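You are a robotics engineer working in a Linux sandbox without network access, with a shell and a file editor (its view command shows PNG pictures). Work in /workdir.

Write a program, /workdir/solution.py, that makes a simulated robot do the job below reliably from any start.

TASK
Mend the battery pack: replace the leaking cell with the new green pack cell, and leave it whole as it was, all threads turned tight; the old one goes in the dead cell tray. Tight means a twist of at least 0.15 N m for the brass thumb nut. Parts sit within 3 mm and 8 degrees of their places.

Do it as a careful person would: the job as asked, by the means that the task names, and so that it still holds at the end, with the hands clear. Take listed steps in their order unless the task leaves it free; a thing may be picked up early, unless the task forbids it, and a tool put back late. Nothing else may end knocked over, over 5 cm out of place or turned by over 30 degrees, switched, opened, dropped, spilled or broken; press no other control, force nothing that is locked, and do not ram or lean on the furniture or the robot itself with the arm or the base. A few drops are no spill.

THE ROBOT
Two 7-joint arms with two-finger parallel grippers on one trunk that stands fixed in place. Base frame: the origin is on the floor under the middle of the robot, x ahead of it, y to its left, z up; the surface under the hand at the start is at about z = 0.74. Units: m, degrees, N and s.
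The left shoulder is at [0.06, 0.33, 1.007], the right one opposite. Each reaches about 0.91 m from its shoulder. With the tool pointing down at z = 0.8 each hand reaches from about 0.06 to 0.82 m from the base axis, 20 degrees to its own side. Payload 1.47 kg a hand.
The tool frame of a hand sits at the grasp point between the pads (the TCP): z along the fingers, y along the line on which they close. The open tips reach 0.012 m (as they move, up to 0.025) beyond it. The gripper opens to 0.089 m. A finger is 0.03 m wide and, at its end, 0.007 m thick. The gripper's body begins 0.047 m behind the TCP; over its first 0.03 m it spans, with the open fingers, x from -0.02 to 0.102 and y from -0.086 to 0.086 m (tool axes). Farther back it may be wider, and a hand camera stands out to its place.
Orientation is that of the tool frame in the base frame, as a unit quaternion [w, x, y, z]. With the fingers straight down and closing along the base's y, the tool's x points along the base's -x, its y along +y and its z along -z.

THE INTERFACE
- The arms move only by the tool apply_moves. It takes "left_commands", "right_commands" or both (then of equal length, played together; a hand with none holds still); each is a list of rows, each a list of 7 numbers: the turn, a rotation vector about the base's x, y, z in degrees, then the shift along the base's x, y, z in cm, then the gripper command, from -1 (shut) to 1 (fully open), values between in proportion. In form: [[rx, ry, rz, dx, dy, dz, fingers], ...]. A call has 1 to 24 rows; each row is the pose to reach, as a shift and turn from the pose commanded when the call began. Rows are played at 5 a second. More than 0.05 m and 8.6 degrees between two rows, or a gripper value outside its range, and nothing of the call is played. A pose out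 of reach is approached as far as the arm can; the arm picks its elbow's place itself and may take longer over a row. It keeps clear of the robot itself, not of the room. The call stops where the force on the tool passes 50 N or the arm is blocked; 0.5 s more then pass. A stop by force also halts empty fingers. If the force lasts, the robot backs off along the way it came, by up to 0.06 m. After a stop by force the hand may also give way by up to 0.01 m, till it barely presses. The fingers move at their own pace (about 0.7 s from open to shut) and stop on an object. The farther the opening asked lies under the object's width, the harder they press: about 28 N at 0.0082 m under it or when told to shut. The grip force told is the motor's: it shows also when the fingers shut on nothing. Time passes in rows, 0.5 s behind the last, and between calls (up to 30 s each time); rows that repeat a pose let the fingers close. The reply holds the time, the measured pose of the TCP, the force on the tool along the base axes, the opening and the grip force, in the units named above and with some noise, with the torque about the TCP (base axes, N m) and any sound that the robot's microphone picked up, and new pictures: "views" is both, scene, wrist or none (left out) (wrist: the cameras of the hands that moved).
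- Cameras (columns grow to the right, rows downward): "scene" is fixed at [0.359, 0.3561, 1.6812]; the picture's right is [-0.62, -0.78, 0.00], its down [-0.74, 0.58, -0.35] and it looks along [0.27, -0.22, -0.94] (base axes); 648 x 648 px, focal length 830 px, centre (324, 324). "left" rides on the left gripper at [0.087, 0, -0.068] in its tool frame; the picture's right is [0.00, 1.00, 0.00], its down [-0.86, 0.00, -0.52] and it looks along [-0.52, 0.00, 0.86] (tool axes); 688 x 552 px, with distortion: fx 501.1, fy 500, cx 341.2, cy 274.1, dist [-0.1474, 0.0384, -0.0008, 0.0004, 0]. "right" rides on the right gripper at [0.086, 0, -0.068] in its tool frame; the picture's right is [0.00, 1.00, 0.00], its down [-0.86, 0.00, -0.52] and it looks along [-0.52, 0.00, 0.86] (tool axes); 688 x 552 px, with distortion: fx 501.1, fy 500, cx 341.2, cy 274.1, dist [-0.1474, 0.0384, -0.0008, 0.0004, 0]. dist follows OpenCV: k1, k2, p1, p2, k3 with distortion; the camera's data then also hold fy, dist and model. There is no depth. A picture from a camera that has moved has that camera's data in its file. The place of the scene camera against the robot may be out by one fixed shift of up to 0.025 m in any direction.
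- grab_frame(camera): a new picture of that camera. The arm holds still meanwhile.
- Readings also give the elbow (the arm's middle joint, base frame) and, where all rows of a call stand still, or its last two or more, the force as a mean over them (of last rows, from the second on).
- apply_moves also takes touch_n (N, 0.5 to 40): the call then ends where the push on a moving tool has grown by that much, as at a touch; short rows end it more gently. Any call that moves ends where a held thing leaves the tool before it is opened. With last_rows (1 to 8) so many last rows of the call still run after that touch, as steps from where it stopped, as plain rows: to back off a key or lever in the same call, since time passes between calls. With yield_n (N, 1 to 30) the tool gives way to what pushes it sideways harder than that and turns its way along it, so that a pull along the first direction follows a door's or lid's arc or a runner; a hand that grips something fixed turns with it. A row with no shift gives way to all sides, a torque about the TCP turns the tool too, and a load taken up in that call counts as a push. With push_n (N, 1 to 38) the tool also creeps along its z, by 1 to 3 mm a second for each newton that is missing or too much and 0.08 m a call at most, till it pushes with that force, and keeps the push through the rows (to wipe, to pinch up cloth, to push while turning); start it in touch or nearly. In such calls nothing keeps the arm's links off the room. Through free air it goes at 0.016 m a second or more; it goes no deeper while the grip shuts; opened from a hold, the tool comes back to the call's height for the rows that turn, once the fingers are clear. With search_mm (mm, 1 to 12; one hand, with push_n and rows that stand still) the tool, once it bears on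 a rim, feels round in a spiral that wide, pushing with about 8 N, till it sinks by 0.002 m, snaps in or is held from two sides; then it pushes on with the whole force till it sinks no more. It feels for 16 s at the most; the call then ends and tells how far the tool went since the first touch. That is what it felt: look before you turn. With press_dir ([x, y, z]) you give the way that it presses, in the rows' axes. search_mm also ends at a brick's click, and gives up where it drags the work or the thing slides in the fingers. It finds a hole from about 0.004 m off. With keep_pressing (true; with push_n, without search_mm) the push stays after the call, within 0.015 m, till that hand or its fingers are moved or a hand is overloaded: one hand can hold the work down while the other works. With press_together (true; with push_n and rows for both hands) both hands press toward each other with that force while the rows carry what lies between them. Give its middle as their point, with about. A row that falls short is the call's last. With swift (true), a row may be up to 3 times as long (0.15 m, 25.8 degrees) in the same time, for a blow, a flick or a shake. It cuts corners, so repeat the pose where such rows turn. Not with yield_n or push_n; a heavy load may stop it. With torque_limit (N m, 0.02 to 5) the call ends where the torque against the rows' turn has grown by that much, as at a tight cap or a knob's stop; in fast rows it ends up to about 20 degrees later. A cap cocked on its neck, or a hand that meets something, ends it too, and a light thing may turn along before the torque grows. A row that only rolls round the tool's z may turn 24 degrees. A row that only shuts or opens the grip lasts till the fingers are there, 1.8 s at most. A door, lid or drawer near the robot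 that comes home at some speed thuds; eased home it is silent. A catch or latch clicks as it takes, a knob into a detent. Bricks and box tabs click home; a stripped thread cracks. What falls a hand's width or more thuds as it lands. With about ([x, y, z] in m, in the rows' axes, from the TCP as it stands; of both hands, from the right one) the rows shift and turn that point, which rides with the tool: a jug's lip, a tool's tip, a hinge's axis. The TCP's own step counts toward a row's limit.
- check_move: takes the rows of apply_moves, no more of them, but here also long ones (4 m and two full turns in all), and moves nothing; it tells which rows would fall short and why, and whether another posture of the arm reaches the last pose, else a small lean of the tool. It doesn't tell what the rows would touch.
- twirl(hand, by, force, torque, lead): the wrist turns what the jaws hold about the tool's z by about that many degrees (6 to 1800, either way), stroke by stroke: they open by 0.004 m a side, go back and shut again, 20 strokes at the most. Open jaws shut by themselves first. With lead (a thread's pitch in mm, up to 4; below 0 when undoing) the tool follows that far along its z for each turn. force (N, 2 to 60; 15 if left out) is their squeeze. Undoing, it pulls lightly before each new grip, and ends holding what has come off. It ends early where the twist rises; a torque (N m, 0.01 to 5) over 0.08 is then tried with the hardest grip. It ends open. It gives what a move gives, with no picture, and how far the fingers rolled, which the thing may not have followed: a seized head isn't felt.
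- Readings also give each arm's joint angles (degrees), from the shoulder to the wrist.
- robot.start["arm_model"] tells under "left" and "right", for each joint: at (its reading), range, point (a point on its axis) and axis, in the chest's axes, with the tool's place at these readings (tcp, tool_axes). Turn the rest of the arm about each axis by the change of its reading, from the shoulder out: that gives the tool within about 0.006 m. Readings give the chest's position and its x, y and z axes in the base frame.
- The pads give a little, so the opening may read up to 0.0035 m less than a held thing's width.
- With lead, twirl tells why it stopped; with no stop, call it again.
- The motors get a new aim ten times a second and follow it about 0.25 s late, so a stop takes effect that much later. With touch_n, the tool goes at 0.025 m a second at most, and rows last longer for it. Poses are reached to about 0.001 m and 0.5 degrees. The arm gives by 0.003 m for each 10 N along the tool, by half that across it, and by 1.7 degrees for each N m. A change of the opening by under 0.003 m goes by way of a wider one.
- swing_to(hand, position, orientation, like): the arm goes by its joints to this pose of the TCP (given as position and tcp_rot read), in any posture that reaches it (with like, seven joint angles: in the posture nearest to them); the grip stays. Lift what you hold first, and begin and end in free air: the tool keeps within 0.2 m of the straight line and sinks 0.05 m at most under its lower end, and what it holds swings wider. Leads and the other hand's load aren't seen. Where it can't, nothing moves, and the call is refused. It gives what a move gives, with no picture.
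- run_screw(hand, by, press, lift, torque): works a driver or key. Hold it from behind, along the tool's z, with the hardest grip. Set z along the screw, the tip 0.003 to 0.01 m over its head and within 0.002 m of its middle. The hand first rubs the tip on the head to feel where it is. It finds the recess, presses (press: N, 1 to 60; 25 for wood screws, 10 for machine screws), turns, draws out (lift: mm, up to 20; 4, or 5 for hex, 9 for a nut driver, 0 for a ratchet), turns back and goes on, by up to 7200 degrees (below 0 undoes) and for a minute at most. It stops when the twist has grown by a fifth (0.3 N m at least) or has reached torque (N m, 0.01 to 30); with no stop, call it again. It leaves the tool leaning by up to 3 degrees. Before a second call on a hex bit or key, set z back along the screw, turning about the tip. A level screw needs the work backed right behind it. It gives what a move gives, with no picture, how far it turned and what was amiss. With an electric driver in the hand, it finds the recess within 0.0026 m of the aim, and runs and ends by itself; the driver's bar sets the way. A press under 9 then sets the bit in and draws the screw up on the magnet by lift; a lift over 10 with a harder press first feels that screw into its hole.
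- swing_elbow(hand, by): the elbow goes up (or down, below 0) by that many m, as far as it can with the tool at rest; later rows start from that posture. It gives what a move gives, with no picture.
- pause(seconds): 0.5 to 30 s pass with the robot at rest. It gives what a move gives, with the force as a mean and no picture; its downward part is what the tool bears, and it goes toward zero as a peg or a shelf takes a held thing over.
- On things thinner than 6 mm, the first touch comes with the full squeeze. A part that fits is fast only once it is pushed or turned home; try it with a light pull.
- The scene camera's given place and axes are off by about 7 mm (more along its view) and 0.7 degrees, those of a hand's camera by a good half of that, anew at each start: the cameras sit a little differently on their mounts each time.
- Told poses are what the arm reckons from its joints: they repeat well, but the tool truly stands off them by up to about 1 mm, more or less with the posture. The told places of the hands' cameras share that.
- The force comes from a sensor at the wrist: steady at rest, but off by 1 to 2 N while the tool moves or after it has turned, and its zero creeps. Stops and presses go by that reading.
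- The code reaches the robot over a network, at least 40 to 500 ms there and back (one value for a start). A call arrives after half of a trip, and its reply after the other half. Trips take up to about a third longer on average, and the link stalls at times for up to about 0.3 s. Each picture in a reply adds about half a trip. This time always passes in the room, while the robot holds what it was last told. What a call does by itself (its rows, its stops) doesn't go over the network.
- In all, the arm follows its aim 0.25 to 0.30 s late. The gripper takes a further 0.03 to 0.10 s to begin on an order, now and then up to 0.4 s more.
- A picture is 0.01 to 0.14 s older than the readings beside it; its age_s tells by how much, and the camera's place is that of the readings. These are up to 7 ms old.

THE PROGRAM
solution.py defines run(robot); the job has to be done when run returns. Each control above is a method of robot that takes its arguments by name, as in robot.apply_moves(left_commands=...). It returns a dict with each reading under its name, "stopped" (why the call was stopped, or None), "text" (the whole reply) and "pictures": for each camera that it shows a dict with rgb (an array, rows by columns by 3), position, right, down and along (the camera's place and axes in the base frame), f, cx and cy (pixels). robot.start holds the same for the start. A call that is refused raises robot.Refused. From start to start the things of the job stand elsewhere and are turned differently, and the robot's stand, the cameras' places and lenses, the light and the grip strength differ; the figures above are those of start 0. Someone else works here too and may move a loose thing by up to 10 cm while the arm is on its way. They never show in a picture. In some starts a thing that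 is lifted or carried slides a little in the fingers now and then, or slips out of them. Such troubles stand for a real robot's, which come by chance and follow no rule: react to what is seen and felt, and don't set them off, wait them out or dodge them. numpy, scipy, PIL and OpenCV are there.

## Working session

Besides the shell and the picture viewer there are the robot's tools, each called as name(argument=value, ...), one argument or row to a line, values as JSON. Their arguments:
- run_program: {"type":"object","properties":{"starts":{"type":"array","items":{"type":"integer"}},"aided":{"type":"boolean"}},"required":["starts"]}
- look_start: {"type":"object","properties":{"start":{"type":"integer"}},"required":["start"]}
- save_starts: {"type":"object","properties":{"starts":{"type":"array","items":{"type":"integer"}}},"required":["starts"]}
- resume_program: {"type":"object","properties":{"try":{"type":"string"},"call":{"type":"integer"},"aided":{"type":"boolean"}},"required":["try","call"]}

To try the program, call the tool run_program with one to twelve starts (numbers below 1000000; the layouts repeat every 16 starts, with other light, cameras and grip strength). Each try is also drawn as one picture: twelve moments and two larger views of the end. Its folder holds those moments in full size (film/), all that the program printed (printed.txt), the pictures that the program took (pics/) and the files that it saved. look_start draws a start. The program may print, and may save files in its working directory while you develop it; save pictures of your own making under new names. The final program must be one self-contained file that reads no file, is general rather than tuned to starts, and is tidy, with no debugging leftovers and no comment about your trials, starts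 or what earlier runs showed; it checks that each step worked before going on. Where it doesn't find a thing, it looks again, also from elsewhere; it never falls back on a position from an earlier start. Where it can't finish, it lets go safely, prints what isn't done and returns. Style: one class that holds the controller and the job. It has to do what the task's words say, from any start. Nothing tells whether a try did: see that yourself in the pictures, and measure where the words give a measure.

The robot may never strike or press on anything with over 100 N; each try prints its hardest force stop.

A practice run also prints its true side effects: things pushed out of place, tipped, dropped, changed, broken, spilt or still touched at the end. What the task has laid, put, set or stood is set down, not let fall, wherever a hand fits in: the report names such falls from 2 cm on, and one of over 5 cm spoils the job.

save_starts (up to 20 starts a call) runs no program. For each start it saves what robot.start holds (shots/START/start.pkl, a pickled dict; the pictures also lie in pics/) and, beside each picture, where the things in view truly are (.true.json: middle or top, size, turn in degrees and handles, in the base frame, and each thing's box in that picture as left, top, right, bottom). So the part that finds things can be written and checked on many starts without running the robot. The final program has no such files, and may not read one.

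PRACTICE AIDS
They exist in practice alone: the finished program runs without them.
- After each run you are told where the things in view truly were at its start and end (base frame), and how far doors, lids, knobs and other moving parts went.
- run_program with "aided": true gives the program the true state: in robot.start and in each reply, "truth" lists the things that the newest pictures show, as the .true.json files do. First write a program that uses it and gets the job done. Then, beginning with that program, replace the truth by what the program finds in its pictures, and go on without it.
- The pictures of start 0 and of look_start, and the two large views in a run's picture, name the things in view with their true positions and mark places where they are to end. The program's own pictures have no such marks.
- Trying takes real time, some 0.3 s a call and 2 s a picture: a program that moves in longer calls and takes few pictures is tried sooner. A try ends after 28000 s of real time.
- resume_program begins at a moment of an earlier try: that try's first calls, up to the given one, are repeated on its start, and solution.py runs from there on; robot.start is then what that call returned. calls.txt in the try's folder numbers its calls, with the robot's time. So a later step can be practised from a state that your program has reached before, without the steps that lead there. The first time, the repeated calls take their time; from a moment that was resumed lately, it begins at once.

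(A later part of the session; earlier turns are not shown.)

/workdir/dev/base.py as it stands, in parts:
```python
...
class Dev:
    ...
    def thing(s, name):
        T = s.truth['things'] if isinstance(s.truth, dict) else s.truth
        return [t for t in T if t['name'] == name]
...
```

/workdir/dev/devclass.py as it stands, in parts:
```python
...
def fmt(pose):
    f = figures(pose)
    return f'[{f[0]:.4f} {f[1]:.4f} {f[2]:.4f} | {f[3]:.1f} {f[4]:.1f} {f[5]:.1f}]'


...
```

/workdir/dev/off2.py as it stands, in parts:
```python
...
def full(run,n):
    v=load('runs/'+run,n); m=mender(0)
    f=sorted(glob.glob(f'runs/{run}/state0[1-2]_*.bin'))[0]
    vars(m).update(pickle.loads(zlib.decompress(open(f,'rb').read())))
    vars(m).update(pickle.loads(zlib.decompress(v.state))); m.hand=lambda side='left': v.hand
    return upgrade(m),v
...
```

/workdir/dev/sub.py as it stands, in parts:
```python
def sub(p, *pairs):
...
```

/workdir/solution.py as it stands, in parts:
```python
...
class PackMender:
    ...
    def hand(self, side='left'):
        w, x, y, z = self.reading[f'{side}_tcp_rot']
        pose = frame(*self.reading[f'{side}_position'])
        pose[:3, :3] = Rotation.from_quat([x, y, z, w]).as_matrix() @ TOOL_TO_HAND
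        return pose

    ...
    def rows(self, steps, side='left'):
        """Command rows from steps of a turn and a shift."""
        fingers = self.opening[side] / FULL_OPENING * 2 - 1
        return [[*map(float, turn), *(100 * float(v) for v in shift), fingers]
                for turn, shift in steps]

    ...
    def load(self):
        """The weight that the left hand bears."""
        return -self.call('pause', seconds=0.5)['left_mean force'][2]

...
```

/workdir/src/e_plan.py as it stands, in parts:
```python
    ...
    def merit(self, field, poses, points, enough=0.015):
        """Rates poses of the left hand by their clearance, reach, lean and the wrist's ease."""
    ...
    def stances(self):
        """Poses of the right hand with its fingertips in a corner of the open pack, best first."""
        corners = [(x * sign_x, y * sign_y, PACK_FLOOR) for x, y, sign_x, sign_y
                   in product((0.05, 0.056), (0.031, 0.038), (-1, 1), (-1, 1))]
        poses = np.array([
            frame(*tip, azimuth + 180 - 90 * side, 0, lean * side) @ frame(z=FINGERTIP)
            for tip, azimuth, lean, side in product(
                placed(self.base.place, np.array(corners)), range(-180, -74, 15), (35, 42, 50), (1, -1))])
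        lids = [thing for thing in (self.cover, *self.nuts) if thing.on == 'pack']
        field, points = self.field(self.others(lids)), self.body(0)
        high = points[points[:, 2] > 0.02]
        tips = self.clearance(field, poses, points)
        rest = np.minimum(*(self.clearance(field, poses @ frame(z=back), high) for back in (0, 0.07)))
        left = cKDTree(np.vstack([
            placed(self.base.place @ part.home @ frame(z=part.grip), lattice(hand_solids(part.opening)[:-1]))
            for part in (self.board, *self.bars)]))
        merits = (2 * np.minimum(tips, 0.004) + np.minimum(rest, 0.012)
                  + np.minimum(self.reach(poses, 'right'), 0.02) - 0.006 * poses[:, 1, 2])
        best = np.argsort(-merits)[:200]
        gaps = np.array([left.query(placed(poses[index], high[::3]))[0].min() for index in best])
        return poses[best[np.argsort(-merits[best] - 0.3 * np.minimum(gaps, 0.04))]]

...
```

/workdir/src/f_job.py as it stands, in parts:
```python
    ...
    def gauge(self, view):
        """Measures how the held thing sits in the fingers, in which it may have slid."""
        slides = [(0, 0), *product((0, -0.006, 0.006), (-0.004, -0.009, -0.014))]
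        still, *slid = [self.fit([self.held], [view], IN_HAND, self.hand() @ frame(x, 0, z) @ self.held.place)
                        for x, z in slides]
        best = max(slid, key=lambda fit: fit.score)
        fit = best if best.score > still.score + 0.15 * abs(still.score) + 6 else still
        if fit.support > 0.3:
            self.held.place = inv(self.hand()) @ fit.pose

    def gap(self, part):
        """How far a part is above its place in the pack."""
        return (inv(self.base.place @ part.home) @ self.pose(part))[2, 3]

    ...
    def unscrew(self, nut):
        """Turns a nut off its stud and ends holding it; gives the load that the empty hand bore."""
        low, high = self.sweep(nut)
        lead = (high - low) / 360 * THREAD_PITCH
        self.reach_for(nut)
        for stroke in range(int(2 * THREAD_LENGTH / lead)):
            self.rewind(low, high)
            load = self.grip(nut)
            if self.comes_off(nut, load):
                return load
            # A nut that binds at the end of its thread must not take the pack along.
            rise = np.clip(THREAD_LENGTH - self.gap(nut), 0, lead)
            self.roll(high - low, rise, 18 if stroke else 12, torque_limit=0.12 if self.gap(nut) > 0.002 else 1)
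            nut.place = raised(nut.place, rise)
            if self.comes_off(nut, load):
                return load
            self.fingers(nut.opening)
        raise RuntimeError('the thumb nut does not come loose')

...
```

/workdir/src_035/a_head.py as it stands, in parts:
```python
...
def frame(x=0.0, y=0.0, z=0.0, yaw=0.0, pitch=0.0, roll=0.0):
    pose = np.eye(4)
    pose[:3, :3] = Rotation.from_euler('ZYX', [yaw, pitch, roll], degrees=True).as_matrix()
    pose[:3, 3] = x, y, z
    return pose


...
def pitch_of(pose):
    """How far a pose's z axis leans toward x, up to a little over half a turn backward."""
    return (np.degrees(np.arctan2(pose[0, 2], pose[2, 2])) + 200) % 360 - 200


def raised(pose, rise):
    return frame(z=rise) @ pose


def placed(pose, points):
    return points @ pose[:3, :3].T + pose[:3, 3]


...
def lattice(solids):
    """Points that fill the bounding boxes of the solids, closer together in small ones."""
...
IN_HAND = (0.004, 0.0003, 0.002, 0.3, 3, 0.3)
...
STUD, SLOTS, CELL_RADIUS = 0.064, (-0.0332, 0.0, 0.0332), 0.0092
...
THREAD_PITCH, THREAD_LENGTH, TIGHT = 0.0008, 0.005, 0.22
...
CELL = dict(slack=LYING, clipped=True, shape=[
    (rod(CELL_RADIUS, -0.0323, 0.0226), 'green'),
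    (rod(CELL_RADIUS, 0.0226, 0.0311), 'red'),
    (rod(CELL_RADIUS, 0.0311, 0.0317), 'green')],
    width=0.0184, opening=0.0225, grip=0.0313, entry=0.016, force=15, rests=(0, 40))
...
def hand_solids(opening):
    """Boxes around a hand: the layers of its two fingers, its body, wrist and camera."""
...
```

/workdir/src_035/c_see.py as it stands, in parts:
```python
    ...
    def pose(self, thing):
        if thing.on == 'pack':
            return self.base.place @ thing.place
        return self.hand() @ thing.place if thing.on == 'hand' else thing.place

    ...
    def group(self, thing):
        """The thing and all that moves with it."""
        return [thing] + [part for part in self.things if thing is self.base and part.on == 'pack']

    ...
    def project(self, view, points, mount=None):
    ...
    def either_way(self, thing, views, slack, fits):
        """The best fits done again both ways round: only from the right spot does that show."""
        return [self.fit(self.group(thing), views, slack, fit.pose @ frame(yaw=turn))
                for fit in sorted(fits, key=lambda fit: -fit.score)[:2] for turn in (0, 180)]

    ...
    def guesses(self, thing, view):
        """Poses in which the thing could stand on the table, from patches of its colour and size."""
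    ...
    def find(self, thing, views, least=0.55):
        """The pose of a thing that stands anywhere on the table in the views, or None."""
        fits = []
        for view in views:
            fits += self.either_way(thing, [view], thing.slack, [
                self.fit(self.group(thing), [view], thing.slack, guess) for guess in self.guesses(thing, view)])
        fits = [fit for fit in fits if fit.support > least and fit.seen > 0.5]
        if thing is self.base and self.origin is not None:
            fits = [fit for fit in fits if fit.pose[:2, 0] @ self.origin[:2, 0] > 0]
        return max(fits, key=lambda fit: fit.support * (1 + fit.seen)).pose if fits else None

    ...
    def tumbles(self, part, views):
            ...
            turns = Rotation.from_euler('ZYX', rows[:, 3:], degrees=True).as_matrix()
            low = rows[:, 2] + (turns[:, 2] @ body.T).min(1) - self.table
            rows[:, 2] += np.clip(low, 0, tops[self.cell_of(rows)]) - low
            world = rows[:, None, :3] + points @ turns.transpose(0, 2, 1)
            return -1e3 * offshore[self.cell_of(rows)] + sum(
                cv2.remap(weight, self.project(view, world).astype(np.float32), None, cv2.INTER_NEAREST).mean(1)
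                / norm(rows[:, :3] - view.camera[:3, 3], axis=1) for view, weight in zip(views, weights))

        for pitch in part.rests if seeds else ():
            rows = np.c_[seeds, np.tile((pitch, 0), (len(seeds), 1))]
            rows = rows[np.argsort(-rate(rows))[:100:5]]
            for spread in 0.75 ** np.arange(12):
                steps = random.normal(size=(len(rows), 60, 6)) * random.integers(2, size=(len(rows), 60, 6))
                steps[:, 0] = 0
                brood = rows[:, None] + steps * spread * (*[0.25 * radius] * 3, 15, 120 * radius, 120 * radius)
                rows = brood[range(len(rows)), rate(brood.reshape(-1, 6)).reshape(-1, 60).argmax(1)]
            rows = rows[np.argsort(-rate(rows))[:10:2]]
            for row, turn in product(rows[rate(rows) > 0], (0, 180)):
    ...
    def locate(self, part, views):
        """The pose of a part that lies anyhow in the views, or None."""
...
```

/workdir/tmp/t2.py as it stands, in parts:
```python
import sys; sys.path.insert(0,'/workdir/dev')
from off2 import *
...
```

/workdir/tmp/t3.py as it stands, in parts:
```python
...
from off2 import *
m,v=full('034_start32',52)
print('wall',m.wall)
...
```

```bash
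cd /workdir; awk 'length>108 {print FILENAME":"FNR": "$0}' src/*.py
```

```text
src/a_head.py:179: LEAKING_CELL = dict(CELL, shape=[(solid, colour.replace('green', 'brown')) for solid, colour in CELL['shape']])
src/c_see.py:238:                 self.fit(self.group(thing), [view], thing.slack, guess) for guess in self.guesses(thing, view)])
src/c_see.py:277:                 cv2.remap(weight, self.project(view, world).astype(np.float32), None, cv2.INTER_NEAREST).mean(1)
src/c_see.py:286:                 brood = rows[:, None] + steps * spread * (*[0.25 * radius] * 3, 15, 120 * radius, 120 * radius)
src/e_plan.py:146:             merits += self.merit(around, self.base.place @ thing.home @ inv(self.pose(thing)) @ poses, points)
src/e_plan.py:164:             placed(self.base.place @ part.home @ frame(z=part.grip), lattice(hand_solids(part.opening)[:-1]))
src/f_job.py:52:         still, *slid = [self.fit([self.held], [view], IN_HAND, self.hand() @ frame(x, 0, z) @ self.held.place)
src/f_job.py:109:         thing.place = frame(place[0, 3], 0, place[2, 3], 0, pitch_of(place)) @ frame(yaw=180 * (place[1, 1] < 0))
src/f_job.py:246:             cover, fit = self.pose(self.cover), self.fit([self.studs], [view], self.studs.slack, reaches=(8, 4, 3))
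src/f_job.py:293:             self.roll(high - low, rise, 18 if stroke else 12, torque_limit=0.12 if self.gap(nut) > 0.002 else 1)
src/f_job.py:385:         shifts = np.array([shift for shift in product(np.arange(-6, 7) * 0.005, repeat=2) if norm(shift) < 0.034])
src/f_job.py:452:             for x, yaw, pitch, roll in product((0, -0.014, 0.014), (0, 180), (0, -10, 10, -18, 18), (0, -8, 8))])
```

```bash
cd /workdir; cat > tmp/e3.py <<'E'
import sys; sys.path.insert(0,'dev')
from sub import sub, swap
sub('a_head.py',("""LEAKING_CELL = dict(CELL, shape=[(solid, colour.replace('green', 'brown')) for solid, colour in CELL['shape']])""",
"""LEAKING_CELL = dict(CELL, shape=[
    (solid, colour.replace('green', 'brown')) for solid, colour in CELL['shape']])"""))
sub('c_see.py',("""            fits += self.either_way(thing, [view], thing.slack, [
                self.fit(self.group(thing), [view], thing.slack, guess) for guess in self.guesses(thing, view)])
""","""            rough = [self.fit(self.group(thing), [view], thing.slack, guess)
                     for guess in self.guesses(thing, view)]
            fits += self.either_way(thing, [view], thing.slack, rough)
"""),
("""                cv2.remap(weight, self.project(view, world).astype(np.float32), None, cv2.INTER_NEAREST).mean(1)
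                / norm(rows[:, :3] - view.camera[:3, 3], axis=1) for view, weight in zip(views, weights))
""","""                cv2.remap(weight, np.float32(self.project(view, world)), None, cv2.INTER_NEAREST).mean(1)
                / norm(rows[:, :3] - view.camera[:3, 3], axis=1) for view, weight in zip(views, weights))
"""),
("""        for pitch in part.rests if seeds else ():
""","""        strides = np.array([*[0.25 * radius] * 3, 15, *[120 * radius] * 2])
        for pitch in part.rests if seeds else ():
"""),
("""rows[:, None] + steps * spread * (*[0.25 * radius] * 3, 15, 120 * radius, 120 * radius)""","""rows[:, None] + steps * spread * strides"""))
sub('e_plan.py',("""            merits += self.merit(around, self.base.place @ thing.home @ inv(self.pose(thing)) @ poses, points)
""","""            at_home = self.base.place @ thing.home @ inv(self.pose(thing)) @ poses
            merits += self.merit(around, at_home, points)
"""),
("""            placed(self.base.place @ part.home @ frame(z=part.grip), lattice(hand_solids(part.opening)[:-1]))
""","""            placed(raised(self.base.place @ part.home, part.grip), lattice(hand_solids(part.opening)[:-1]))
"""))
sub('f_job.py',("""        slides = [(0, 0), *product((0, -0.006, 0.006), (-0.004, -0.009, -0.014))]
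        still, *slid = [self.fit([self.held], [view], IN_HAND, self.hand() @ frame(x, 0, z) @ self.held.place)
                        for x, z in slides]
""","""        slides = [(0, 0), *product((0, -0.006, 0.006), (-0.004, -0.009, -0.014))]
        starts = [self.hand() @ frame(x, 0, z) @ self.held.place for x, z in slides]
        still, *slid = [self.fit([self.held], [view], IN_HAND, start) for start in starts]
"""),
("""        thing.place = frame(place[0, 3], 0, place[2, 3], 0, pitch_of(place)) @ frame(yaw=180 * (place[1, 1] < 0))
""","""        flip = frame(yaw=180 * (place[1, 1] < 0))
        thing.place = frame(place[0, 3], 0, place[2, 3], 0, pitch_of(place)) @ flip
"""),
("""            cover, fit = self.pose(self.cover), self.fit([self.studs], [view], self.studs.slack, reaches=(8, 4, 3))
""","""            cover = self.pose(self.cover)
            fit = self.fit([self.studs], [view], self.studs.slack, reaches=(8, 4, 3))
"""),
("""            # A nut that binds at the end of its thread must not take the pack along.
            rise = np.clip(THREAD_LENGTH - self.gap(nut), 0, lead)
            self.roll(high - low, rise, 18 if stroke else 12, torque_limit=0.12 if self.gap(nut) > 0.002 else 1)
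""","""            # A nut that binds at the end of its thread must not take the pack along.
            limit = 0.12 if self.gap(nut) > 0.002 else 1
            rise = np.clip(THREAD_LENGTH - self.gap(nut), 0, lead)
            self.roll(high - low, rise, 18 if stroke else 12, torque_limit=limit)
"""),
("""        shifts = np.array([shift for shift in product(np.arange(-6, 7) * 0.005, repeat=2) if norm(shift) < 0.034])
""","""        shifts = np.array(list(product(np.arange(-6, 7) * 0.005, repeat=2)))
        shifts = shifts[norm(shifts, axis=1) < 0.034]
"""),
("""        poses = np.array([
            self.tray.place @ frame(x, 0, level + 0.033 * np.sin(np.radians(abs(pitch))), yaw, pitch, roll)
            @ frame(z=-CELL_RADIUS) @ inv(cell.place)
            for x, yaw, pitch, roll in product((0, -0.014, 0.014), (0, 180), (0, -10, 10, -18, 18), (0, -8, 8))])
""","""        ways = product((0, -0.014, 0.014), (0, 180), (0, -10, 10, -18, 18), (0, -8, 8))
        poses = np.array([
            self.tray.place @ frame(x, 0, level + 0.033 * np.sin(np.radians(abs(pitch))), yaw, pitch, roll)
            @ frame(z=-CELL_RADIUS) @ inv(cell.place) for x, yaw, pitch, roll in ways])
"""))
E
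python tmp/e3.py; python build.py core; python tmp/t2.py 2>&1 | tail -12; cat > tmp/t4.py <<'E'
import sys; sys.path.insert(0,'/workdir/dev')
from off2 import *
m,v=full('034_start32',16)
vs=[load('runs/034_start32',n) for n in (14,15,16)]
p=m.locate(m.nuts[0] if m.nuts[0].on!='pack' else m.nuts[1],vs); print(None if p is None else fmt(p))
print(fmt(m.find(m.base,vs[:1])), fmt(m.base.place))
print(fmt(m.stances()[0]))
m,v=full('034_start33',13); print(m.held.name); m.gauge(v); print(fmt(m.held.place))
E
python tmp/t4.py; python build.py; awk 'length>108' solution.py | wc -l;  rm -rf src_035; cp -r src src_035
```

```text
1564 lines
thumb nut table [0.3310 0.2910 0.7408 | 90.0 0.0 0.0]
0.1 s
plain shift
slide [0.0009 -0.0049 0.0000 | 0.0 0.0 0.0] [-0.005  0.   ]
clamp bar pack [0.5310 0.1711 0.7713 | 20.7 0.0 0.0]
0.0 s
clamp bar table [0.5854 0.3216 0.7407 | -81.0 0.0 0.0]
pick cover
retrace clamp bar
1.2 s
plain shift
[0.6011 0.2514 0.7678 | 75.0 0.3 0.0] 0.025007982005431428
[0.5946 0.2510 0.8156 | 66.0 84.0 179.6]
[0.5402 0.1978 0.7408 | -110.4 0.0 0.0] [0.5394 0.1977 0.7408 | -109.8 0.0 0.0]
[0.4750 0.1518 0.7652 | -45.0 0.0 42.0]
thumb nut
[0.0012 0.0003 -0.0283 | -180.0 0.7 0.0]
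1564 lines
0
```

run_program(
  starts=[100,101,102,103,104,105,106,107,108,109,110,111],
  aided=false,
)

```text
start 100: the program ran to its end; ended at 1790 s after 823 calls; force stops 0; side effects: none; picture: runs/035_start100/film.png
truly, at the start (base frame, m): battery pack base middle [0.437, 0.313, 0.776], turned -91.0 degrees; battery pack cover middle [0.437, 0.313, 0.789], turned -91.0 degrees; green pack cell middle [0.613, 0.268, 0.749], turned 105.0 degrees; brass thumb nut middle [0.439, 0.377, 0.809], turned -91.0 degrees; brass thumb nut middle [0.436, 0.249, 0.809], turned -91.0 degrees; dead cell tray top [0.606, 0.495, 0.744], turned 90.0 degrees; yellow banana lead middle [0.408, -0.02, 0.742]; yellow rig plug middle [0.519, 0.006, 0.745], turned 90.0 degrees; battery box switch middle [0.636, -0.019, 0.827], turned to -12.0 degrees (shut -12.0, open 12.0); yellow rig plug middle [0.519, -0.046, 0.745], turned 90.0 degrees; black banana lead middle [0.416, -0.13, 0.742]; black rig plug middle [0.527, -0.104, 0.745], turned 90.0 degrees; battery box middle [0.666, -0.02, 0.782], turned -90.0 degrees; dead cell tray middle [0.606, 0.495, 0.752], turned -90.0 degrees; black rig plug middle [0.527, -0.156, 0.745], turned 90.0 degrees; spare cell holder middle [0.616, 0.37, 0.749], turned -90.0 degrees
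truly, at the end (base frame, m): battery pack base middle [0.438, 0.314, 0.776], turned -91.0 degrees; battery pack cover middle [0.439, 0.313, 0.789], turned -91.0 degrees; brass thumb nut middle [0.44, 0.378, 0.809], turned 37.0 degrees; brass thumb nut middle [0.437, 0.25, 0.809], turned 38.0 degrees; leaking cell middle [0.603, 0.483, 0.753], turned 90.0 degrees; dead cell tray top [0.606, 0.495, 0.744], turned 90.0 degrees; spare cell holder middle [0.616, 0.37, 0.749], turned -90.0 degrees; dead cell tray middle [0.606, 0.495, 0.752], turned -90.0 degrees; converter middle [0.666, -0.308, 0.787], turned -90.0 degrees; load box middle [0.666, -0.468, 0.789], turned -90.0 degrees; yellow rig plug middle [0.519, 0.006, 0.745], turned 90.0 degrees; black banana lead middle [0.416, -0.13, 0.742]; yellow banana lead middle [0.408, -0.02, 0.742]; battery pack leaflet middle [0.836, 0.289, 0.873], turned -91.0 degrees; battery box switch middle [0.636, -0.019, 0.827], turned to -12.0 degrees (shut -12.0, open 12.0); yellow rig plug middle [0.519, -0.046, 0.745], turned 90.0 degrees
truly, parts that move: battery box switch turns from -12 (shut) to 12 (open) degrees: -12 at the start, -12 to -12 on the way, -12 at the end
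Trying to take off the clamp bar: the right hand fell short of its goal
Trying to take off the clamp bar: the right hand fell short of its goal
Trying to take off the clamp bar: the right hand fell short of its goal
Trying to take off the clamp bar: the right hand fell short of its goal
The pack is mended.

start 101: the program ran to its end; ended at 1686 s after 1091 calls; force stops 0; side effects: none; picture: runs/035_start101/film.png
truly, at the start (base frame, m): battery pack base middle [0.537, 0.157, 0.776], turned -71.0 degrees; battery pack cover middle [0.537, 0.157, 0.789], turned -71.0 degrees; green pack cell middle [0.735, 0.218, 0.752], turned -68.0 degrees; brass thumb nut middle [0.516, 0.217, 0.809], turned -71.0 degrees; brass thumb nut middle [0.557, 0.096, 0.809], turned -71.0 degrees; dead cell tray top [0.706, 0.445, 0.744], turned 90.0 degrees; yellow banana lead middle [0.508, -0.07, 0.742]; yellow rig plug middle [0.619, -0.044, 0.745], turned 90.0 degrees; yellow rig plug middle [0.619, -0.096, 0.745], turned 90.0 degrees; black banana lead middle [0.516, -0.18, 0.742]; battery box switch middle [0.736, -0.069, 0.827], turned to -12.0 degrees (shut -12.0, open 12.0); black rig plug middle [0.627, -0.154, 0.745], turned 90.0 degrees; black rig plug middle [0.627, -0.206, 0.745], turned 90.0 degrees; battery box middle [0.766, -0.07, 0.782], turned -90.0 degrees; red rig plug middle [0.623, -0.265, 0.745], turned 90.0 degrees; ammeter middle [0.766, -0.202, 0.802], turned -90.0 degrees
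truly, at the end (base frame, m): battery pack base middle [0.526, 0.147, 0.776], turned -59.0 degrees; battery pack cover middle [0.513, 0.332, 0.773], turned 15.0 degrees; green pack cell middle [0.498, 0.13, 0.761], turned -59.0 degrees; green pack cell middle [0.526, 0.147, 0.761], turned -59.0 degrees; green pack cell middle [0.555, 0.164, 0.761], turned -59.0 degrees; cell clamp bar middle [0.516, 0.163, 0.776], turned -59.0 degrees; cell clamp bar middle [0.536, 0.131, 0.776], turned -59.0 degrees; protection board middle [0.757, 0.044, 0.75], turned 14.0 degrees; brass thumb nut middle [0.665, 0.1, 0.747], turned 18.0 degrees; brass thumb nut middle [0.673, 0.322, 0.747], turned 59.0 degrees; leaking cell middle [0.703, 0.432, 0.753], turned 90.0 degrees; dead cell tray top [0.706, 0.445, 0.744], turned 90.0 degrees; battery box middle [0.766, -0.07, 0.782], turned -90.0 degrees; yellow rig plug middle [0.619, -0.044, 0.745], turned 90.0 degrees; spare cell holder middle [0.686, 0.214, 0.749], turned -113.0 degrees; yellow rig plug middle [0.619, -0.096, 0.745], turned 90.0 degrees
truly, parts that move: battery box switch turns from -12 (shut) to 12 (open) degrees: -12 at the start, -12 to -12 on the way, -12 at the end
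Trying to take off the thumb nut: the thumb nut does not come loose
Trying to take off the thumb nut: the thumb nut does not come loose
Trying to fit the board: the board is not where it was
Trying to fit the board: something is in the way of the board
Trying to fit the board: something is in the way of the board
Trying to fit the board: something is in the way of the board
Trying to fit the board: something is in the way of the board
Trying to fit the board: something is in the way of the board
Trying to fit the board: something is in the way of the board
Trying to fit the board: something is in the way of the board
Not done: fit the board, fit the cover, tighten the thumb nut, tighten the thumb nut, tighten the thumb nut, push the pack back, draw the hands back

start 102: the program ran to its end; ended at 1872 s after 893 calls; force stops 0; side effects: none; picture: runs/035_start102/film.png
truly, at the start (base frame, m): battery pack base middle [0.446, 0.224, 0.776], turned -126.0 degrees; battery pack cover middle [0.446, 0.224, 0.789], turned -126.0 degrees; green pack cell middle [0.425, 0.392, 0.749], turned 170.0 degrees; brass thumb nut middle [0.483, 0.276, 0.809], turned -126.0 degrees; brass thumb nut middle [0.408, 0.172, 0.809], turned -126.0 degrees; dead cell tray top [0.506, 0.545, 0.744], turned 90.0 degrees; battery box switch middle [0.536, 0.031, 0.827], turned to -12.0 degrees (shut -12.0, open 12.0); battery box middle [0.566, 0.03, 0.782], turned -90.0 degrees; ammeter middle [0.566, -0.102, 0.802], turned -90.0 degrees; yellow rig plug middle [0.419, 0.004, 0.745], turned 90.0 degrees; yellow rig plug middle [0.419, 0.056, 0.745], turned 90.0 degrees; black rig plug middle [0.427, -0.054, 0.745], turned 90.0 degrees; dead cell tray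 middle [0.506, 0.545, 0.752], turned -90.0 degrees; black rig plug middle [0.427, -0.106, 0.745], turned 90.0 degrees; spare cell holder middle [0.516, 0.42, 0.749], turned -90.0 degrees; yellow banana lead middle [0.308, 0.03, 0.742]
truly, at the end (base frame, m): battery pack base middle [0.447, 0.223, 0.776], turned -126.0 degrees; battery pack cover middle [0.447, 0.222, 0.789], turned -126.0 degrees; brass thumb nut middle [0.484, 0.274, 0.809], turned -33.0 degrees; brass thumb nut middle [0.409, 0.171, 0.809], turned 104.0 degrees; battery box switch middle [0.536, 0.031, 0.827], turned to -12.0 degrees (shut -12.0, open 12.0); yellow rig plug middle [0.419, 0.056, 0.745], turned 90.0 degrees; spare cell holder middle [0.516, 0.42, 0.749], turned -90.0 degrees; battery box middle [0.566, 0.03, 0.782], turned -90.0 degrees; yellow rig plug middle [0.419, 0.004, 0.745], turned 90.0 degrees; load box middle [0.566, -0.418, 0.789], turned -90.0 degrees; battery pack leaflet middle [0.759, 0.269, 0.873], turned -87.0 degrees; yellow banana lead middle [0.308, 0.03, 0.742]; converter middle [0.566, -0.258, 0.787], turned -90.0 degrees; black rig plug middle [0.427, -0.054, 0.745], turned 90.0 degrees; dead cell tray middle [0.506, 0.545, 0.752], turned -90.0 degrees; red rig plug middle [0.423, -0.165, 0.745], turned 90.0 degrees
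truly, parts that move: battery box switch turns from -12 (shut) to 12 (open) degrees: -12 at the start, -12 to -12 on the way, -12 at the end
Trying to take off the board: the right hand missed the pack's floor
Trying to take off the board: the right hand missed the pack's floor
Trying to take off the board: the right hand missed the pack's floor
Trying to take off the board: the right hand missed the pack's floor
Trying to take off the board: the right hand missed the pack's floor
The pack is mended.

start 103: the program ran to its end; ended at 2457 s after 1154 calls; force stops 0; side effects: none; picture: runs/035_start103/film.png
truly, at the start (base frame, m): battery pack base middle [0.488, 0.126, 0.776], turned -109.0 degrees; battery pack cover middle [0.488, 0.126, 0.789], turned -109.0 degrees; green pack cell middle [0.662, 0.376, 0.749], turned -146.0 degrees; brass thumb nut middle [0.509, 0.187, 0.809], turned -109.0 degrees; brass thumb nut middle [0.467, 0.066, 0.809], turned -109.0 degrees; dead cell tray top [0.556, 0.445, 0.744], turned 90.0 degrees; battery box switch middle [0.586, -0.069, 0.827], turned to -12.0 degrees (shut -12.0, open 12.0); yellow rig plug middle [0.469, -0.044, 0.745], turned 90.0 degrees; battery box middle [0.616, -0.07, 0.782], turned -90.0 degrees; yellow rig plug middle [0.469, -0.096, 0.745], turned 90.0 degrees; yellow banana lead middle [0.358, -0.07, 0.742]; black rig plug middle [0.477, -0.154, 0.745], turned 90.0 degrees; spare cell holder middle [0.566, 0.32, 0.749], turned -90.0 degrees; dead cell tray middle [0.556, 0.445, 0.752], turned -90.0 degrees; ammeter middle [0.616, -0.202, 0.802], turned -90.0 degrees; black rig plug middle [0.477, -0.206, 0.745], turned 90.0 degrees
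truly, at the end (base frame, m): battery pack base middle [0.489, 0.125, 0.776], turned -109.0 degrees; battery pack cover middle [0.49, 0.124, 0.789], turned -109.0 degrees; brass thumb nut middle [0.51, 0.186, 0.809], turned -108.0 degrees; brass thumb nut middle [0.468, 0.065, 0.809], turned 80.0 degrees; leaking cell middle [0.556, 0.428, 0.753], turned 90.0 degrees; dead cell tray top [0.556, 0.445, 0.744], turned 90.0 degrees; battery box switch middle [0.586, -0.069, 0.827], turned to -12.0 degrees (shut -12.0, open 12.0); yellow rig plug middle [0.469, -0.044, 0.745], turned 90.0 degrees; spare cell holder middle [0.572, 0.311, 0.749], turned -86.0 degrees; battery box middle [0.616, -0.07, 0.782], turned -90.0 degrees; yellow rig plug middle [0.469, -0.096, 0.745], turned 90.0 degrees; yellow banana lead middle [0.358, -0.07, 0.742]; red rig plug middle [0.473, -0.265, 0.745], turned 90.0 degrees; converter middle [0.616, -0.358, 0.787], turned -90.0 degrees; black rig plug middle [0.477, -0.206, 0.745], turned 90.0 degrees; black rig plug middle [0.477, -0.154, 0.745], turned 90.0 degrees
truly, parts that move: battery box switch turns from -12 (shut) to 12 (open) degrees: -12 at the start, -12 to -12 on the way, -12 at the end
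Trying to tighten the thumb nut: the thumb nut slipped out of the fingers
Trying to tighten the thumb nut: the thumb nut does not come off
The pack is mended.

start 104: the program ran to its end; ended at 1663 s after 808 calls; force stops 0; side effects: none; picture: runs/035_start104/film.png
truly, at the start (base frame, m): battery pack base middle [0.632, 0.18, 0.776], turned -61.0 degrees; battery pack cover middle [0.632, 0.18, 0.789], turned -61.0 degrees; green pack cell middle [0.363, 0.14, 0.749], turned -64.0 degrees; brass thumb nut middle [0.602, 0.236, 0.809], turned -61.0 degrees; brass thumb nut middle [0.663, 0.124, 0.809], turned -61.0 degrees; dead cell tray top [0.606, 0.495, 0.744], turned 90.0 degrees; dead cell tray middle [0.606, 0.495, 0.752], turned -90.0 degrees; battery box switch middle [0.636, -0.019, 0.827], turned to -12.0 degrees (shut -12.0, open 12.0); spare cell holder middle [0.616, 0.37, 0.749], turned -90.0 degrees; yellow rig plug middle [0.519, 0.006, 0.745], turned 90.0 degrees; yellow rig plug middle [0.519, -0.046, 0.745], turned 90.0 degrees; yellow banana lead middle [0.408, -0.02, 0.742]; black rig plug middle [0.527, -0.104, 0.745], turned 90.0 degrees; battery box middle [0.666, -0.02, 0.782], turned -90.0 degrees; black banana lead middle [0.416, -0.13, 0.742]; ammeter middle [0.666, -0.152, 0.802], turned -90.0 degrees
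truly, at the end (base frame, m): battery pack base middle [0.624, 0.187, 0.776], turned -67.0 degrees; battery pack cover middle [0.625, 0.187, 0.789], turned -67.0 degrees; brass thumb nut middle [0.599, 0.246, 0.809], turned 15.0 degrees; brass thumb nut middle [0.648, 0.128, 0.809], turned -13.0 degrees; leaking cell middle [0.605, 0.481, 0.753], turned 90.0 degrees; dead cell tray top [0.606, 0.495, 0.744], turned 90.0 degrees; battery pack leaflet middle [0.856, 0.257, 0.873], turned -88.0 degrees; battery box switch middle [0.636, -0.019, 0.827], turned to -12.0 degrees (shut -12.0, open 12.0); battery box middle [0.666, -0.02, 0.782], turned -90.0 degrees; dead cell tray middle [0.606, 0.495, 0.752], turned -90.0 degrees; yellow rig plug middle [0.519, 0.006, 0.745], turned 90.0 degrees; yellow rig plug middle [0.519, -0.046, 0.745], turned 90.0 degrees; converter middle [0.666, -0.308, 0.787], turned -90.0 degrees; yellow banana lead middle [0.408, -0.02, 0.742]; load box middle [0.666, -0.468, 0.789], turned -90.0 degrees; black banana lead middle [0.416, -0.13, 0.742]
truly, parts that move: battery box switch turns from -12 (shut) to 12 (open) degrees: -12 at the start, -12 to -12 on the way, -12 at the end
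Trying to put the leaking cell in the tray: the leaking cell does not come off
The pack is mended.

start 105: the program ran to its end; ended at 1749 s after 780 calls; force stops 0; side effects: none; picture: runs/035_start105/film.png
truly, at the start (base frame, m): battery pack base middle [0.553, 0.194, 0.776], turned -94.0 degrees; battery pack cover middle [0.553, 0.194, 0.789], turned -94.0 degrees; green pack cell middle [0.7, 0.086, 0.749], turned -1.0 degrees; brass thumb nut middle [0.557, 0.257, 0.809], turned -94.0 degrees; brass thumb nut middle [0.548, 0.13, 0.809], turned -94.0 degrees; dead cell tray top [0.656, 0.395, 0.744], turned 90.0 degrees; yellow banana lead middle [0.458, -0.12, 0.742]; yellow rig plug middle [0.569, -0.094, 0.745], turned 90.0 degrees; yellow rig plug middle [0.569, -0.146, 0.745], turned 90.0 degrees; dead cell tray middle [0.656, 0.395, 0.752], turned -90.0 degrees; black banana lead middle [0.466, -0.23, 0.742]; battery box switch middle [0.686, -0.119, 0.827], turned to -12.0 degrees (shut -12.0, open 12.0); black rig plug middle [0.577, -0.204, 0.745], turned 90.0 degrees; spare cell holder middle [0.666, 0.27, 0.749], turned -90.0 degrees; black rig plug middle [0.577, -0.256, 0.745], turned 90.0 degrees; battery box middle [0.716, -0.12, 0.782], turned -90.0 degrees
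truly, at the end (base frame, m): battery pack base middle [0.548, 0.187, 0.776], turned -93.0 degrees; battery pack cover middle [0.549, 0.187, 0.789], turned -92.0 degrees; brass thumb nut middle [0.551, 0.251, 0.809], turned 9.0 degrees; brass thumb nut middle [0.545, 0.123, 0.809], turned 14.0 degrees; spare cell holder middle [0.666, 0.27, 0.749], turned -90.0 degrees; dead cell tray middle [0.656, 0.395, 0.752], turned -90.0 degrees; battery pack leaflet middle [0.881, 0.223, 0.873], turned -94.0 degrees; black banana lead middle [0.466, -0.23, 0.742]; red rig plug middle [0.573, -0.315, 0.745], turned 90.0 degrees; black rig plug middle [0.577, -0.204, 0.745], turned 90.0 degrees; yellow rig plug middle [0.569, -0.094, 0.745], turned 90.0 degrees; yellow banana lead middle [0.458, -0.12, 0.742]; converter middle [0.716, -0.408, 0.787], turned -90.0 degrees; ammeter middle [0.716, -0.252, 0.802], turned -90.0 degrees; yellow rig plug middle [0.569, -0.146, 0.745], turned 90.0 degrees; battery box middle [0.716, -0.12, 0.782], turned -90.0 degrees
truly, parts that move: battery box switch turns from -12 (shut) to 12 (open) degrees: -12 at the start, -12 to -12 on the way, -12 at the end
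The pack is mended.

start 106: the program ran to its end; ended at 1930 s after 1009 calls; force stops 0; side effects: none; picture: runs/035_start106/film.png
truly, at the start (base frame, m): battery pack base middle [0.63, 0.212, 0.776], turned -107.0 degrees; battery pack cover middle [0.63, 0.212, 0.789], turned -107.0 degrees; green pack cell middle [0.718, 0.523, 0.749], turned -163.0 degrees; brass thumb nut middle [0.649, 0.274, 0.809], turned -107.0 degrees; brass thumb nut middle [0.612, 0.151, 0.809], turned -107.0 degrees; dead cell tray top [0.822, 0.213, 0.744], turned 173.0 degrees; yellow banana lead middle [0.558, -0.02, 0.742]; black banana lead middle [0.566, -0.13, 0.742]; yellow rig plug middle [0.669, -0.046, 0.745], turned 90.0 degrees; yellow rig plug middle [0.669, 0.006, 0.745], turned 90.0 degrees; black rig plug middle [0.677, -0.104, 0.745], turned 90.0 degrees; spare cell holder middle [0.766, 0.37, 0.749], turned -90.0 degrees; black rig plug middle [0.677, -0.156, 0.745], turned 90.0 degrees
truly, at the end (base frame, m): battery pack base middle [0.629, 0.207, 0.776], turned -107.0 degrees; battery pack cover middle [0.63, 0.207, 0.789], turned -107.0 degrees; brass thumb nut middle [0.73, 0.202, 0.747], turned -152.0 degrees; leaking cell middle [0.807, 0.213, 0.753], turned 173.0 degrees; dead cell tray middle [0.824, 0.213, 0.752], turned -7.0 degrees; battery box switch middle [0.786, -0.019, 0.827], turned to -12.0 degrees (shut -12.0, open 12.0); spare cell holder middle [0.766, 0.37, 0.749], turned -90.0 degrees; yellow rig plug middle [0.669, 0.006, 0.745], turned 90.0 degrees; battery box middle [0.816, -0.02, 0.782], turned -90.0 degrees; battery pack leaflet middle [1.013, 0.262, 0.873], turned -87.0 degrees; yellow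 rig plug middle [0.669, -0.046, 0.745], turned 90.0 degrees; yellow banana lead middle [0.558, -0.02, 0.742]; black rig plug middle [0.677, -0.104, 0.745], turned 90.0 degrees; ammeter middle [0.816, -0.152, 0.802], turned -90.0 degrees; black rig plug middle [0.677, -0.156, 0.745], turned 90.0 degrees; black banana lead middle [0.566, -0.13, 0.742]
truly, parts that move: battery box switch turns from -12 (shut) to 12 (open) degrees: -12 at the start, -12 to -12 on the way, -12 at the end
Trying to take off the thumb nut: the thumb nut does not come loose
Trying to tighten the thumb nut: the thumb nut is not where it was
Trying to tighten the thumb nut: the thumb nut is not where it was
Trying to tighten the thumb nut: the thumb nut is not where it was
Trying to tighten the thumb nut: something is in the way of the thumb nut
Trying to tighten the thumb nut: something is in the way of the thumb nut
Trying to tighten the thumb nut: the thumb nut is not where it was
Trying to tighten the thumb nut: the thumb nut is not where it was
Trying to tighten the thumb nut: the thumb nut does not come off
Trying to tighten the thumb nut: the thumb nut is not where it was
Not done: tighten the thumb nut, tighten the thumb nut, push the pack back, draw the hands back

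start 107: the program ran to its end; ended at 1662 s after 759 calls; force stops 0; side effects: none; picture: runs/035_start107/film.png
truly, at the start (base frame, m): battery pack base middle [0.555, 0.164, 0.776], turned -22.0 degrees; battery pack cover middle [0.555, 0.164, 0.789], turned -22.0 degrees; green pack cell middle [0.731, 0.157, 0.749], turned -133.0 degrees; brass thumb nut middle [0.496, 0.188, 0.809], turned -22.0 degrees; brass thumb nut middle [0.615, 0.14, 0.809], turned -22.0 degrees; dead cell tray top [0.656, 0.445, 0.744], turned 90.0 degrees; yellow banana lead middle [0.458, -0.07, 0.742]; black banana lead middle [0.466, -0.18, 0.742]; yellow rig plug middle [0.569, -0.044, 0.745], turned 90.0 degrees; yellow rig plug middle [0.569, -0.096, 0.745], turned 90.0 degrees; battery box switch middle [0.686, -0.069, 0.827], turned to -12.0 degrees (shut -12.0, open 12.0); black rig plug middle [0.577, -0.154, 0.745], turned 90.0 degrees; black rig plug middle [0.577, -0.206, 0.745], turned 90.0 degrees
truly, at the end (base frame, m): battery pack base middle [0.549, 0.167, 0.776], turned -23.0 degrees; battery pack cover middle [0.551, 0.167, 0.789], turned -23.0 degrees; brass thumb nut middle [0.491, 0.192, 0.809], turned 78.0 degrees; brass thumb nut middle [0.608, 0.141, 0.809], turned 105.0 degrees; leaking cell middle [0.652, 0.43, 0.753], turned -90.0 degrees; dead cell tray top [0.656, 0.445, 0.744], turned 90.0 degrees; spare cell holder middle [0.666, 0.32, 0.749], turned -90.0 degrees; yellow rig plug middle [0.569, -0.044, 0.745], turned 90.0 degrees; yellow banana lead middle [0.458, -0.07, 0.742]; battery box switch middle [0.686, -0.069, 0.827], turned to -12.0 degrees (shut -12.0, open 12.0); yellow rig plug middle [0.569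, -0.096, 0.745], turned 90.0 degrees; dead cell tray middle [0.656, 0.445, 0.752], turned -90.0 degrees; red rig plug middle [0.573, -0.265, 0.745], turned 90.0 degrees; black banana lead middle [0.466, -0.18, 0.742]; battery box middle [0.716, -0.07, 0.782], turned -90.0 degrees; black rig plug middle [0.577, -0.206, 0.745], turned 90.0 degrees
truly, parts that move: battery box switch turns from -12 (shut) to 12 (open) degrees: -12 at the start, -12 to -12 on the way, -12 at the end
Trying to put the leaking cell in the tray: the right hand fell short of its goal
The pack is mended.

start 108: the program ran to its end; ended at 1595 s after 764 calls; force stops 0; side effects: none; picture: runs/035_start108/film.png
truly, at the start (base frame, m): battery pack base middle [0.556, 0.08, 0.776], turned -103.0 degrees; battery pack cover middle [0.556, 0.08, 0.789], turned -103.0 degrees; green pack cell middle [0.499, 0.313, 0.749], turned 48.0 degrees; brass thumb nut middle [0.571, 0.142, 0.809], turned -103.0 degrees; brass thumb nut middle [0.541, 0.018, 0.809], turned -103.0 degrees; dead cell tray top [0.656, 0.445, 0.744], turned 90.0 degrees; battery box switch middle [0.686, -0.069, 0.827], turned to -12.0 degrees (shut -12.0, open 12.0); yellow banana lead middle [0.458, -0.07, 0.742]; yellow rig plug middle [0.569, -0.096, 0.745], turned 90.0 degrees; black banana lead middle [0.466, -0.18, 0.742]; black rig plug middle [0.577, -0.154, 0.745], turned 90.0 degrees; yellow rig plug middle [0.569, -0.044, 0.745], turned 90.0 degrees; black rig plug middle [0.577, -0.206, 0.745], turned 90.0 degrees; ammeter middle [0.716, -0.202, 0.802], turned -90.0 degrees; battery box middle [0.716, -0.07, 0.782], turned -90.0 degrees; red rig plug middle [0.573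, -0.265, 0.745], turned 90.0 degrees
truly, at the end (base frame, m): battery pack base middle [0.549, 0.073, 0.776], turned -111.0 degrees; battery pack cover middle [0.55, 0.072, 0.789], turned -111.0 degrees; brass thumb nut middle [0.571, 0.133, 0.809], turned -16.0 degrees; brass thumb nut middle [0.526, 0.013, 0.809], turned 19.0 degrees; leaking cell middle [0.653, 0.428, 0.753], turned 90.0 degrees; dead cell tray top [0.656, 0.445, 0.744], turned 90.0 degrees; battery box switch middle [0.686, -0.069, 0.827], turned to -12.0 degrees (shut -12.0, open 12.0); yellow rig plug middle [0.569, -0.044, 0.745], turned 90.0 degrees; spare cell holder middle [0.666, 0.32, 0.749], turned -90.0 degrees; battery box middle [0.716, -0.07, 0.782], turned -90.0 degrees; battery pack leaflet middle [0.83, 0.244, 0.873], turned -86.0 degrees; yellow rig plug middle [0.569, -0.096, 0.745], turned 90.0 degrees; yellow banana lead middle [0.458, -0.07, 0.742]; black rig plug middle [0.577, -0.154, 0.745], turned 90.0 degrees; red rig plug middle [0.573, -0.265, 0.745], turned 90.0 degrees; black banana lead middle [0.466, -0.18, 0.742]
truly, parts that move: battery box switch turns from -12 (shut) to 12 (open) degrees: -12 at the start, -12 to -12 on the way, -12 at the end
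The pack is mended.

start 109: the program ran to its end; ended at 1523 s after 760 calls; force stops 0; side effects: none; picture: runs/035_start109/film.png
truly, at the start (base frame, m): battery pack base middle [0.498, 0.053, 0.776], turned -112.0 degrees; battery pack cover middle [0.498, 0.053, 0.789], turned -112.0 degrees; green pack cell middle [0.656, 0.1, 0.749], turned -98.0 degrees; brass thumb nut middle [0.523, 0.113, 0.809], turned -112.0 degrees; brass thumb nut middle [0.474, -0.006, 0.809], turned -112.0 degrees; dead cell tray top [0.656, 0.395, 0.744], turned 90.0 degrees; yellow banana lead middle [0.458, -0.12, 0.742]; yellow rig plug middle [0.569, -0.094, 0.745], turned 90.0 degrees; yellow rig plug middle [0.569, -0.146, 0.745], turned 90.0 degrees; black banana lead middle [0.466, -0.23, 0.742]; battery box switch middle [0.686, -0.119, 0.827], turned to -12.0 degrees (shut -12.0, open 12.0); dead cell tray middle [0.656, 0.395, 0.752], turned -90.0 degrees; spare cell holder middle [0.666, 0.27, 0.749], turned -90.0 degrees; black rig plug middle [0.577, -0.204, 0.745], turned 90.0 degrees; black rig plug middle [0.577, -0.256, 0.745], turned 90.0 degrees; battery box middle [0.716, -0.12, 0.782], turned -90.0 degrees
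truly, at the end (base frame, m): battery pack base middle [0.487, 0.053, 0.776], turned -115.0 degrees; battery pack cover middle [0.488, 0.053, 0.789], turned -115.0 degrees; brass thumb nut middle [0.514, 0.111, 0.809], turned -15.0 degrees; brass thumb nut middle [0.46, -0.005, 0.809], turned -9.0 degrees; leaking cell middle [0.652, 0.378, 0.753], turned 90.0 degrees; dead cell tray top [0.656, 0.395, 0.744], turned 90.0 degrees; yellow rig plug middle [0.569, -0.094, 0.745], turned 90.0 degrees; spare cell holder middle [0.666, 0.27, 0.749], turned -90.0 degrees; yellow banana lead middle [0.458, -0.12, 0.742]; battery box switch middle [0.686, -0.119, 0.827], turned to -12.0 degrees (shut -12.0, open 12.0); yellow rig plug middle [0.569, -0.146, 0.745], turned 90.0 degrees; battery box middle [0.716, -0.12, 0.782], turned -90.0 degrees; black banana lead middle [0.466, -0.23, 0.742]; red rig plug middle [0.573, -0.315, 0.745], turned 90.0 degrees; black rig plug middle [0.577, -0.256, 0.745], turned 90.0 degrees; battery pack leaflet middle [0.857, 0.208, 0.873], turned -83.0 degrees
truly, parts that move: battery box switch turns from -12 (shut) to 12 (open) degrees: -12 at the start, -12 to -12 on the way, -12 at the end
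The pack is mended.

start 110: the program ran to its end; ended at 1628 s after 786 calls; force stops 0; side effects: none; picture: runs/035_start110/film.png
truly, at the start (base frame, m): battery pack base middle [0.423, 0.2, 0.776], turned -132.0 degrees; battery pack cover middle [0.423, 0.2, 0.789], turned -132.0 degrees; green pack cell middle [0.689, 0.297, 0.749], turned -114.0 degrees; brass thumb nut middle [0.466, 0.248, 0.809], turned -132.0 degrees; brass thumb nut middle [0.38, 0.153, 0.809], turned -132.0 degrees; dead cell tray top [0.606, 0.445, 0.744], turned 90.0 degrees; battery box switch middle [0.636, -0.069, 0.827], turned to -12.0 degrees (shut -12.0, open 12.0); yellow rig plug middle [0.519, -0.044, 0.745], turned 90.0 degrees; yellow banana lead middle [0.408, -0.07, 0.742]; yellow rig plug middle [0.519, -0.096, 0.745], turned 90.0 degrees; battery box middle [0.666, -0.07, 0.782], turned -90.0 degrees; black rig plug middle [0.527, -0.154, 0.745], turned 90.0 degrees; black banana lead middle [0.416, -0.18, 0.742]; black rig plug middle [0.527, -0.206, 0.745], turned 90.0 degrees; ammeter middle [0.666, -0.202, 0.802], turned -90.0 degrees; dead cell tray middle [0.606, 0.445, 0.752], turned -90.0 degrees
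truly, at the end (base frame, m): battery pack base middle [0.423, 0.202, 0.776], turned -132.0 degrees; battery pack cover middle [0.423, 0.201, 0.789], turned -132.0 degrees; brass thumb nut middle [0.466, 0.249, 0.809], turned 120.0 degrees; brass thumb nut middle [0.38, 0.154, 0.809], turned 68.0 degrees; leaking cell middle [0.602, 0.43, 0.753], turned 90.0 degrees; dead cell tray top [0.606, 0.445, 0.744], turned 90.0 degrees; spare cell holder middle [0.616, 0.32, 0.749], turned -90.0 degrees; yellow rig plug middle [0.519, -0.044, 0.745], turned 90.0 degrees; dead cell tray middle [0.606, 0.445, 0.752], turned -90.0 degrees; yellow banana lead middle [0.408, -0.07, 0.742]; battery box switch middle [0.636, -0.069, 0.827], turned to -12.0 degrees (shut -12.0, open 12.0); black rig plug middle [0.527, -0.206, 0.745], turned 90.0 degrees; black banana lead middle [0.416, -0.18, 0.742]; converter middle [0.666, -0.358, 0.787], turned -90.0 degrees; yellow rig plug middle [0.519, -0.096, 0.745], turned 90.0 degrees; ammeter middle [0.666, -0.202, 0.802], turned -90.0 degrees
truly, parts that move: battery box switch turns from -12 (shut) to 12 (open) degrees: -12 at the start, -12 to -12 on the way, -12 at the end
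The pack is mended.

start 111: the program ran to its end; ended at 1791 s after 817 calls; force stops 0; side effects: none; picture: runs/035_start111/film.png
truly, at the start (base frame, m): battery pack base middle [0.515, 0.077, 0.776], turned -130.0 degrees; battery pack cover middle [0.515, 0.077, 0.789], turned -130.0 degrees; green pack cell middle [0.631, 0.222, 0.749], turned 1.0 degrees; brass thumb nut middle [0.556, 0.126, 0.809], turned -130.0 degrees; brass thumb nut middle [0.474, 0.028, 0.809], turned -130.0 degrees; dead cell tray top [0.556, 0.395, 0.744], turned 90.0 degrees; battery box switch middle [0.586, -0.119, 0.827], turned to -12.0 degrees (shut -12.0, open 12.0); dead cell tray middle [0.556, 0.395, 0.752], turned -90.0 degrees; spare cell holder middle [0.566, 0.27, 0.749], turned -90.0 degrees; yellow banana lead middle [0.358, -0.12, 0.742]; yellow rig plug middle [0.469, -0.094, 0.745], turned 90.0 degrees; yellow rig plug middle [0.469, -0.146, 0.745], turned 90.0 degrees; black rig plug middle [0.477, -0.204, 0.745], turned 90.0 degrees; black banana lead middle [0.366, -0.23, 0.742]; battery box middle [0.616, -0.12, 0.782], turned -90.0 degrees; black rig plug middle [0.477, -0.256, 0.745], turned 90.0 degrees
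truly, at the end (base frame, m): battery pack base middle [0.514, 0.078, 0.776], turned -131.0 degrees; battery pack cover middle [0.515, 0.077, 0.789], turned -131.0 degrees; brass thumb nut middle [0.556, 0.126, 0.809], turned -41.0 degrees; brass thumb nut middle [0.473, 0.029, 0.809], turned 150.0 degrees; leaking cell middle [0.555, 0.38, 0.753], turned 90.0 degrees; dead cell tray top [0.556, 0.395, 0.744], turned 90.0 degrees; battery box switch middle [0.586, -0.119, 0.827], turned to -12.0 degrees (shut -12.0, open 12.0); yellow rig plug middle [0.469, -0.094, 0.745], turned 90.0 degrees; battery box middle [0.616, -0.12, 0.782], turned -90.0 degrees; battery pack leaflet middle [0.811, 0.163, 0.873], turned -91.0 degrees; yellow rig plug middle [0.469, -0.146, 0.745], turned 90.0 degrees; red rig plug middle [0.473, -0.315, 0.745], turned 90.0 degrees; black rig plug middle [0.477, -0.256, 0.745], turned 90.0 degrees; yellow banana lead middle [0.358, -0.12, 0.742]; converter middle [0.616, -0.408, 0.787], turned -90.0 degrees; ammeter middle [0.616, -0.252, 0.802], turned -90.0 degrees
truly, parts that move: battery box switch turns from -12 (shut) to 12 (open) degrees: -12 at the start, -12 to -12 on the way, -12 at the end
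Trying to put the leaking cell in the tray: the leaking cell does not come off
The pack is mended.
```

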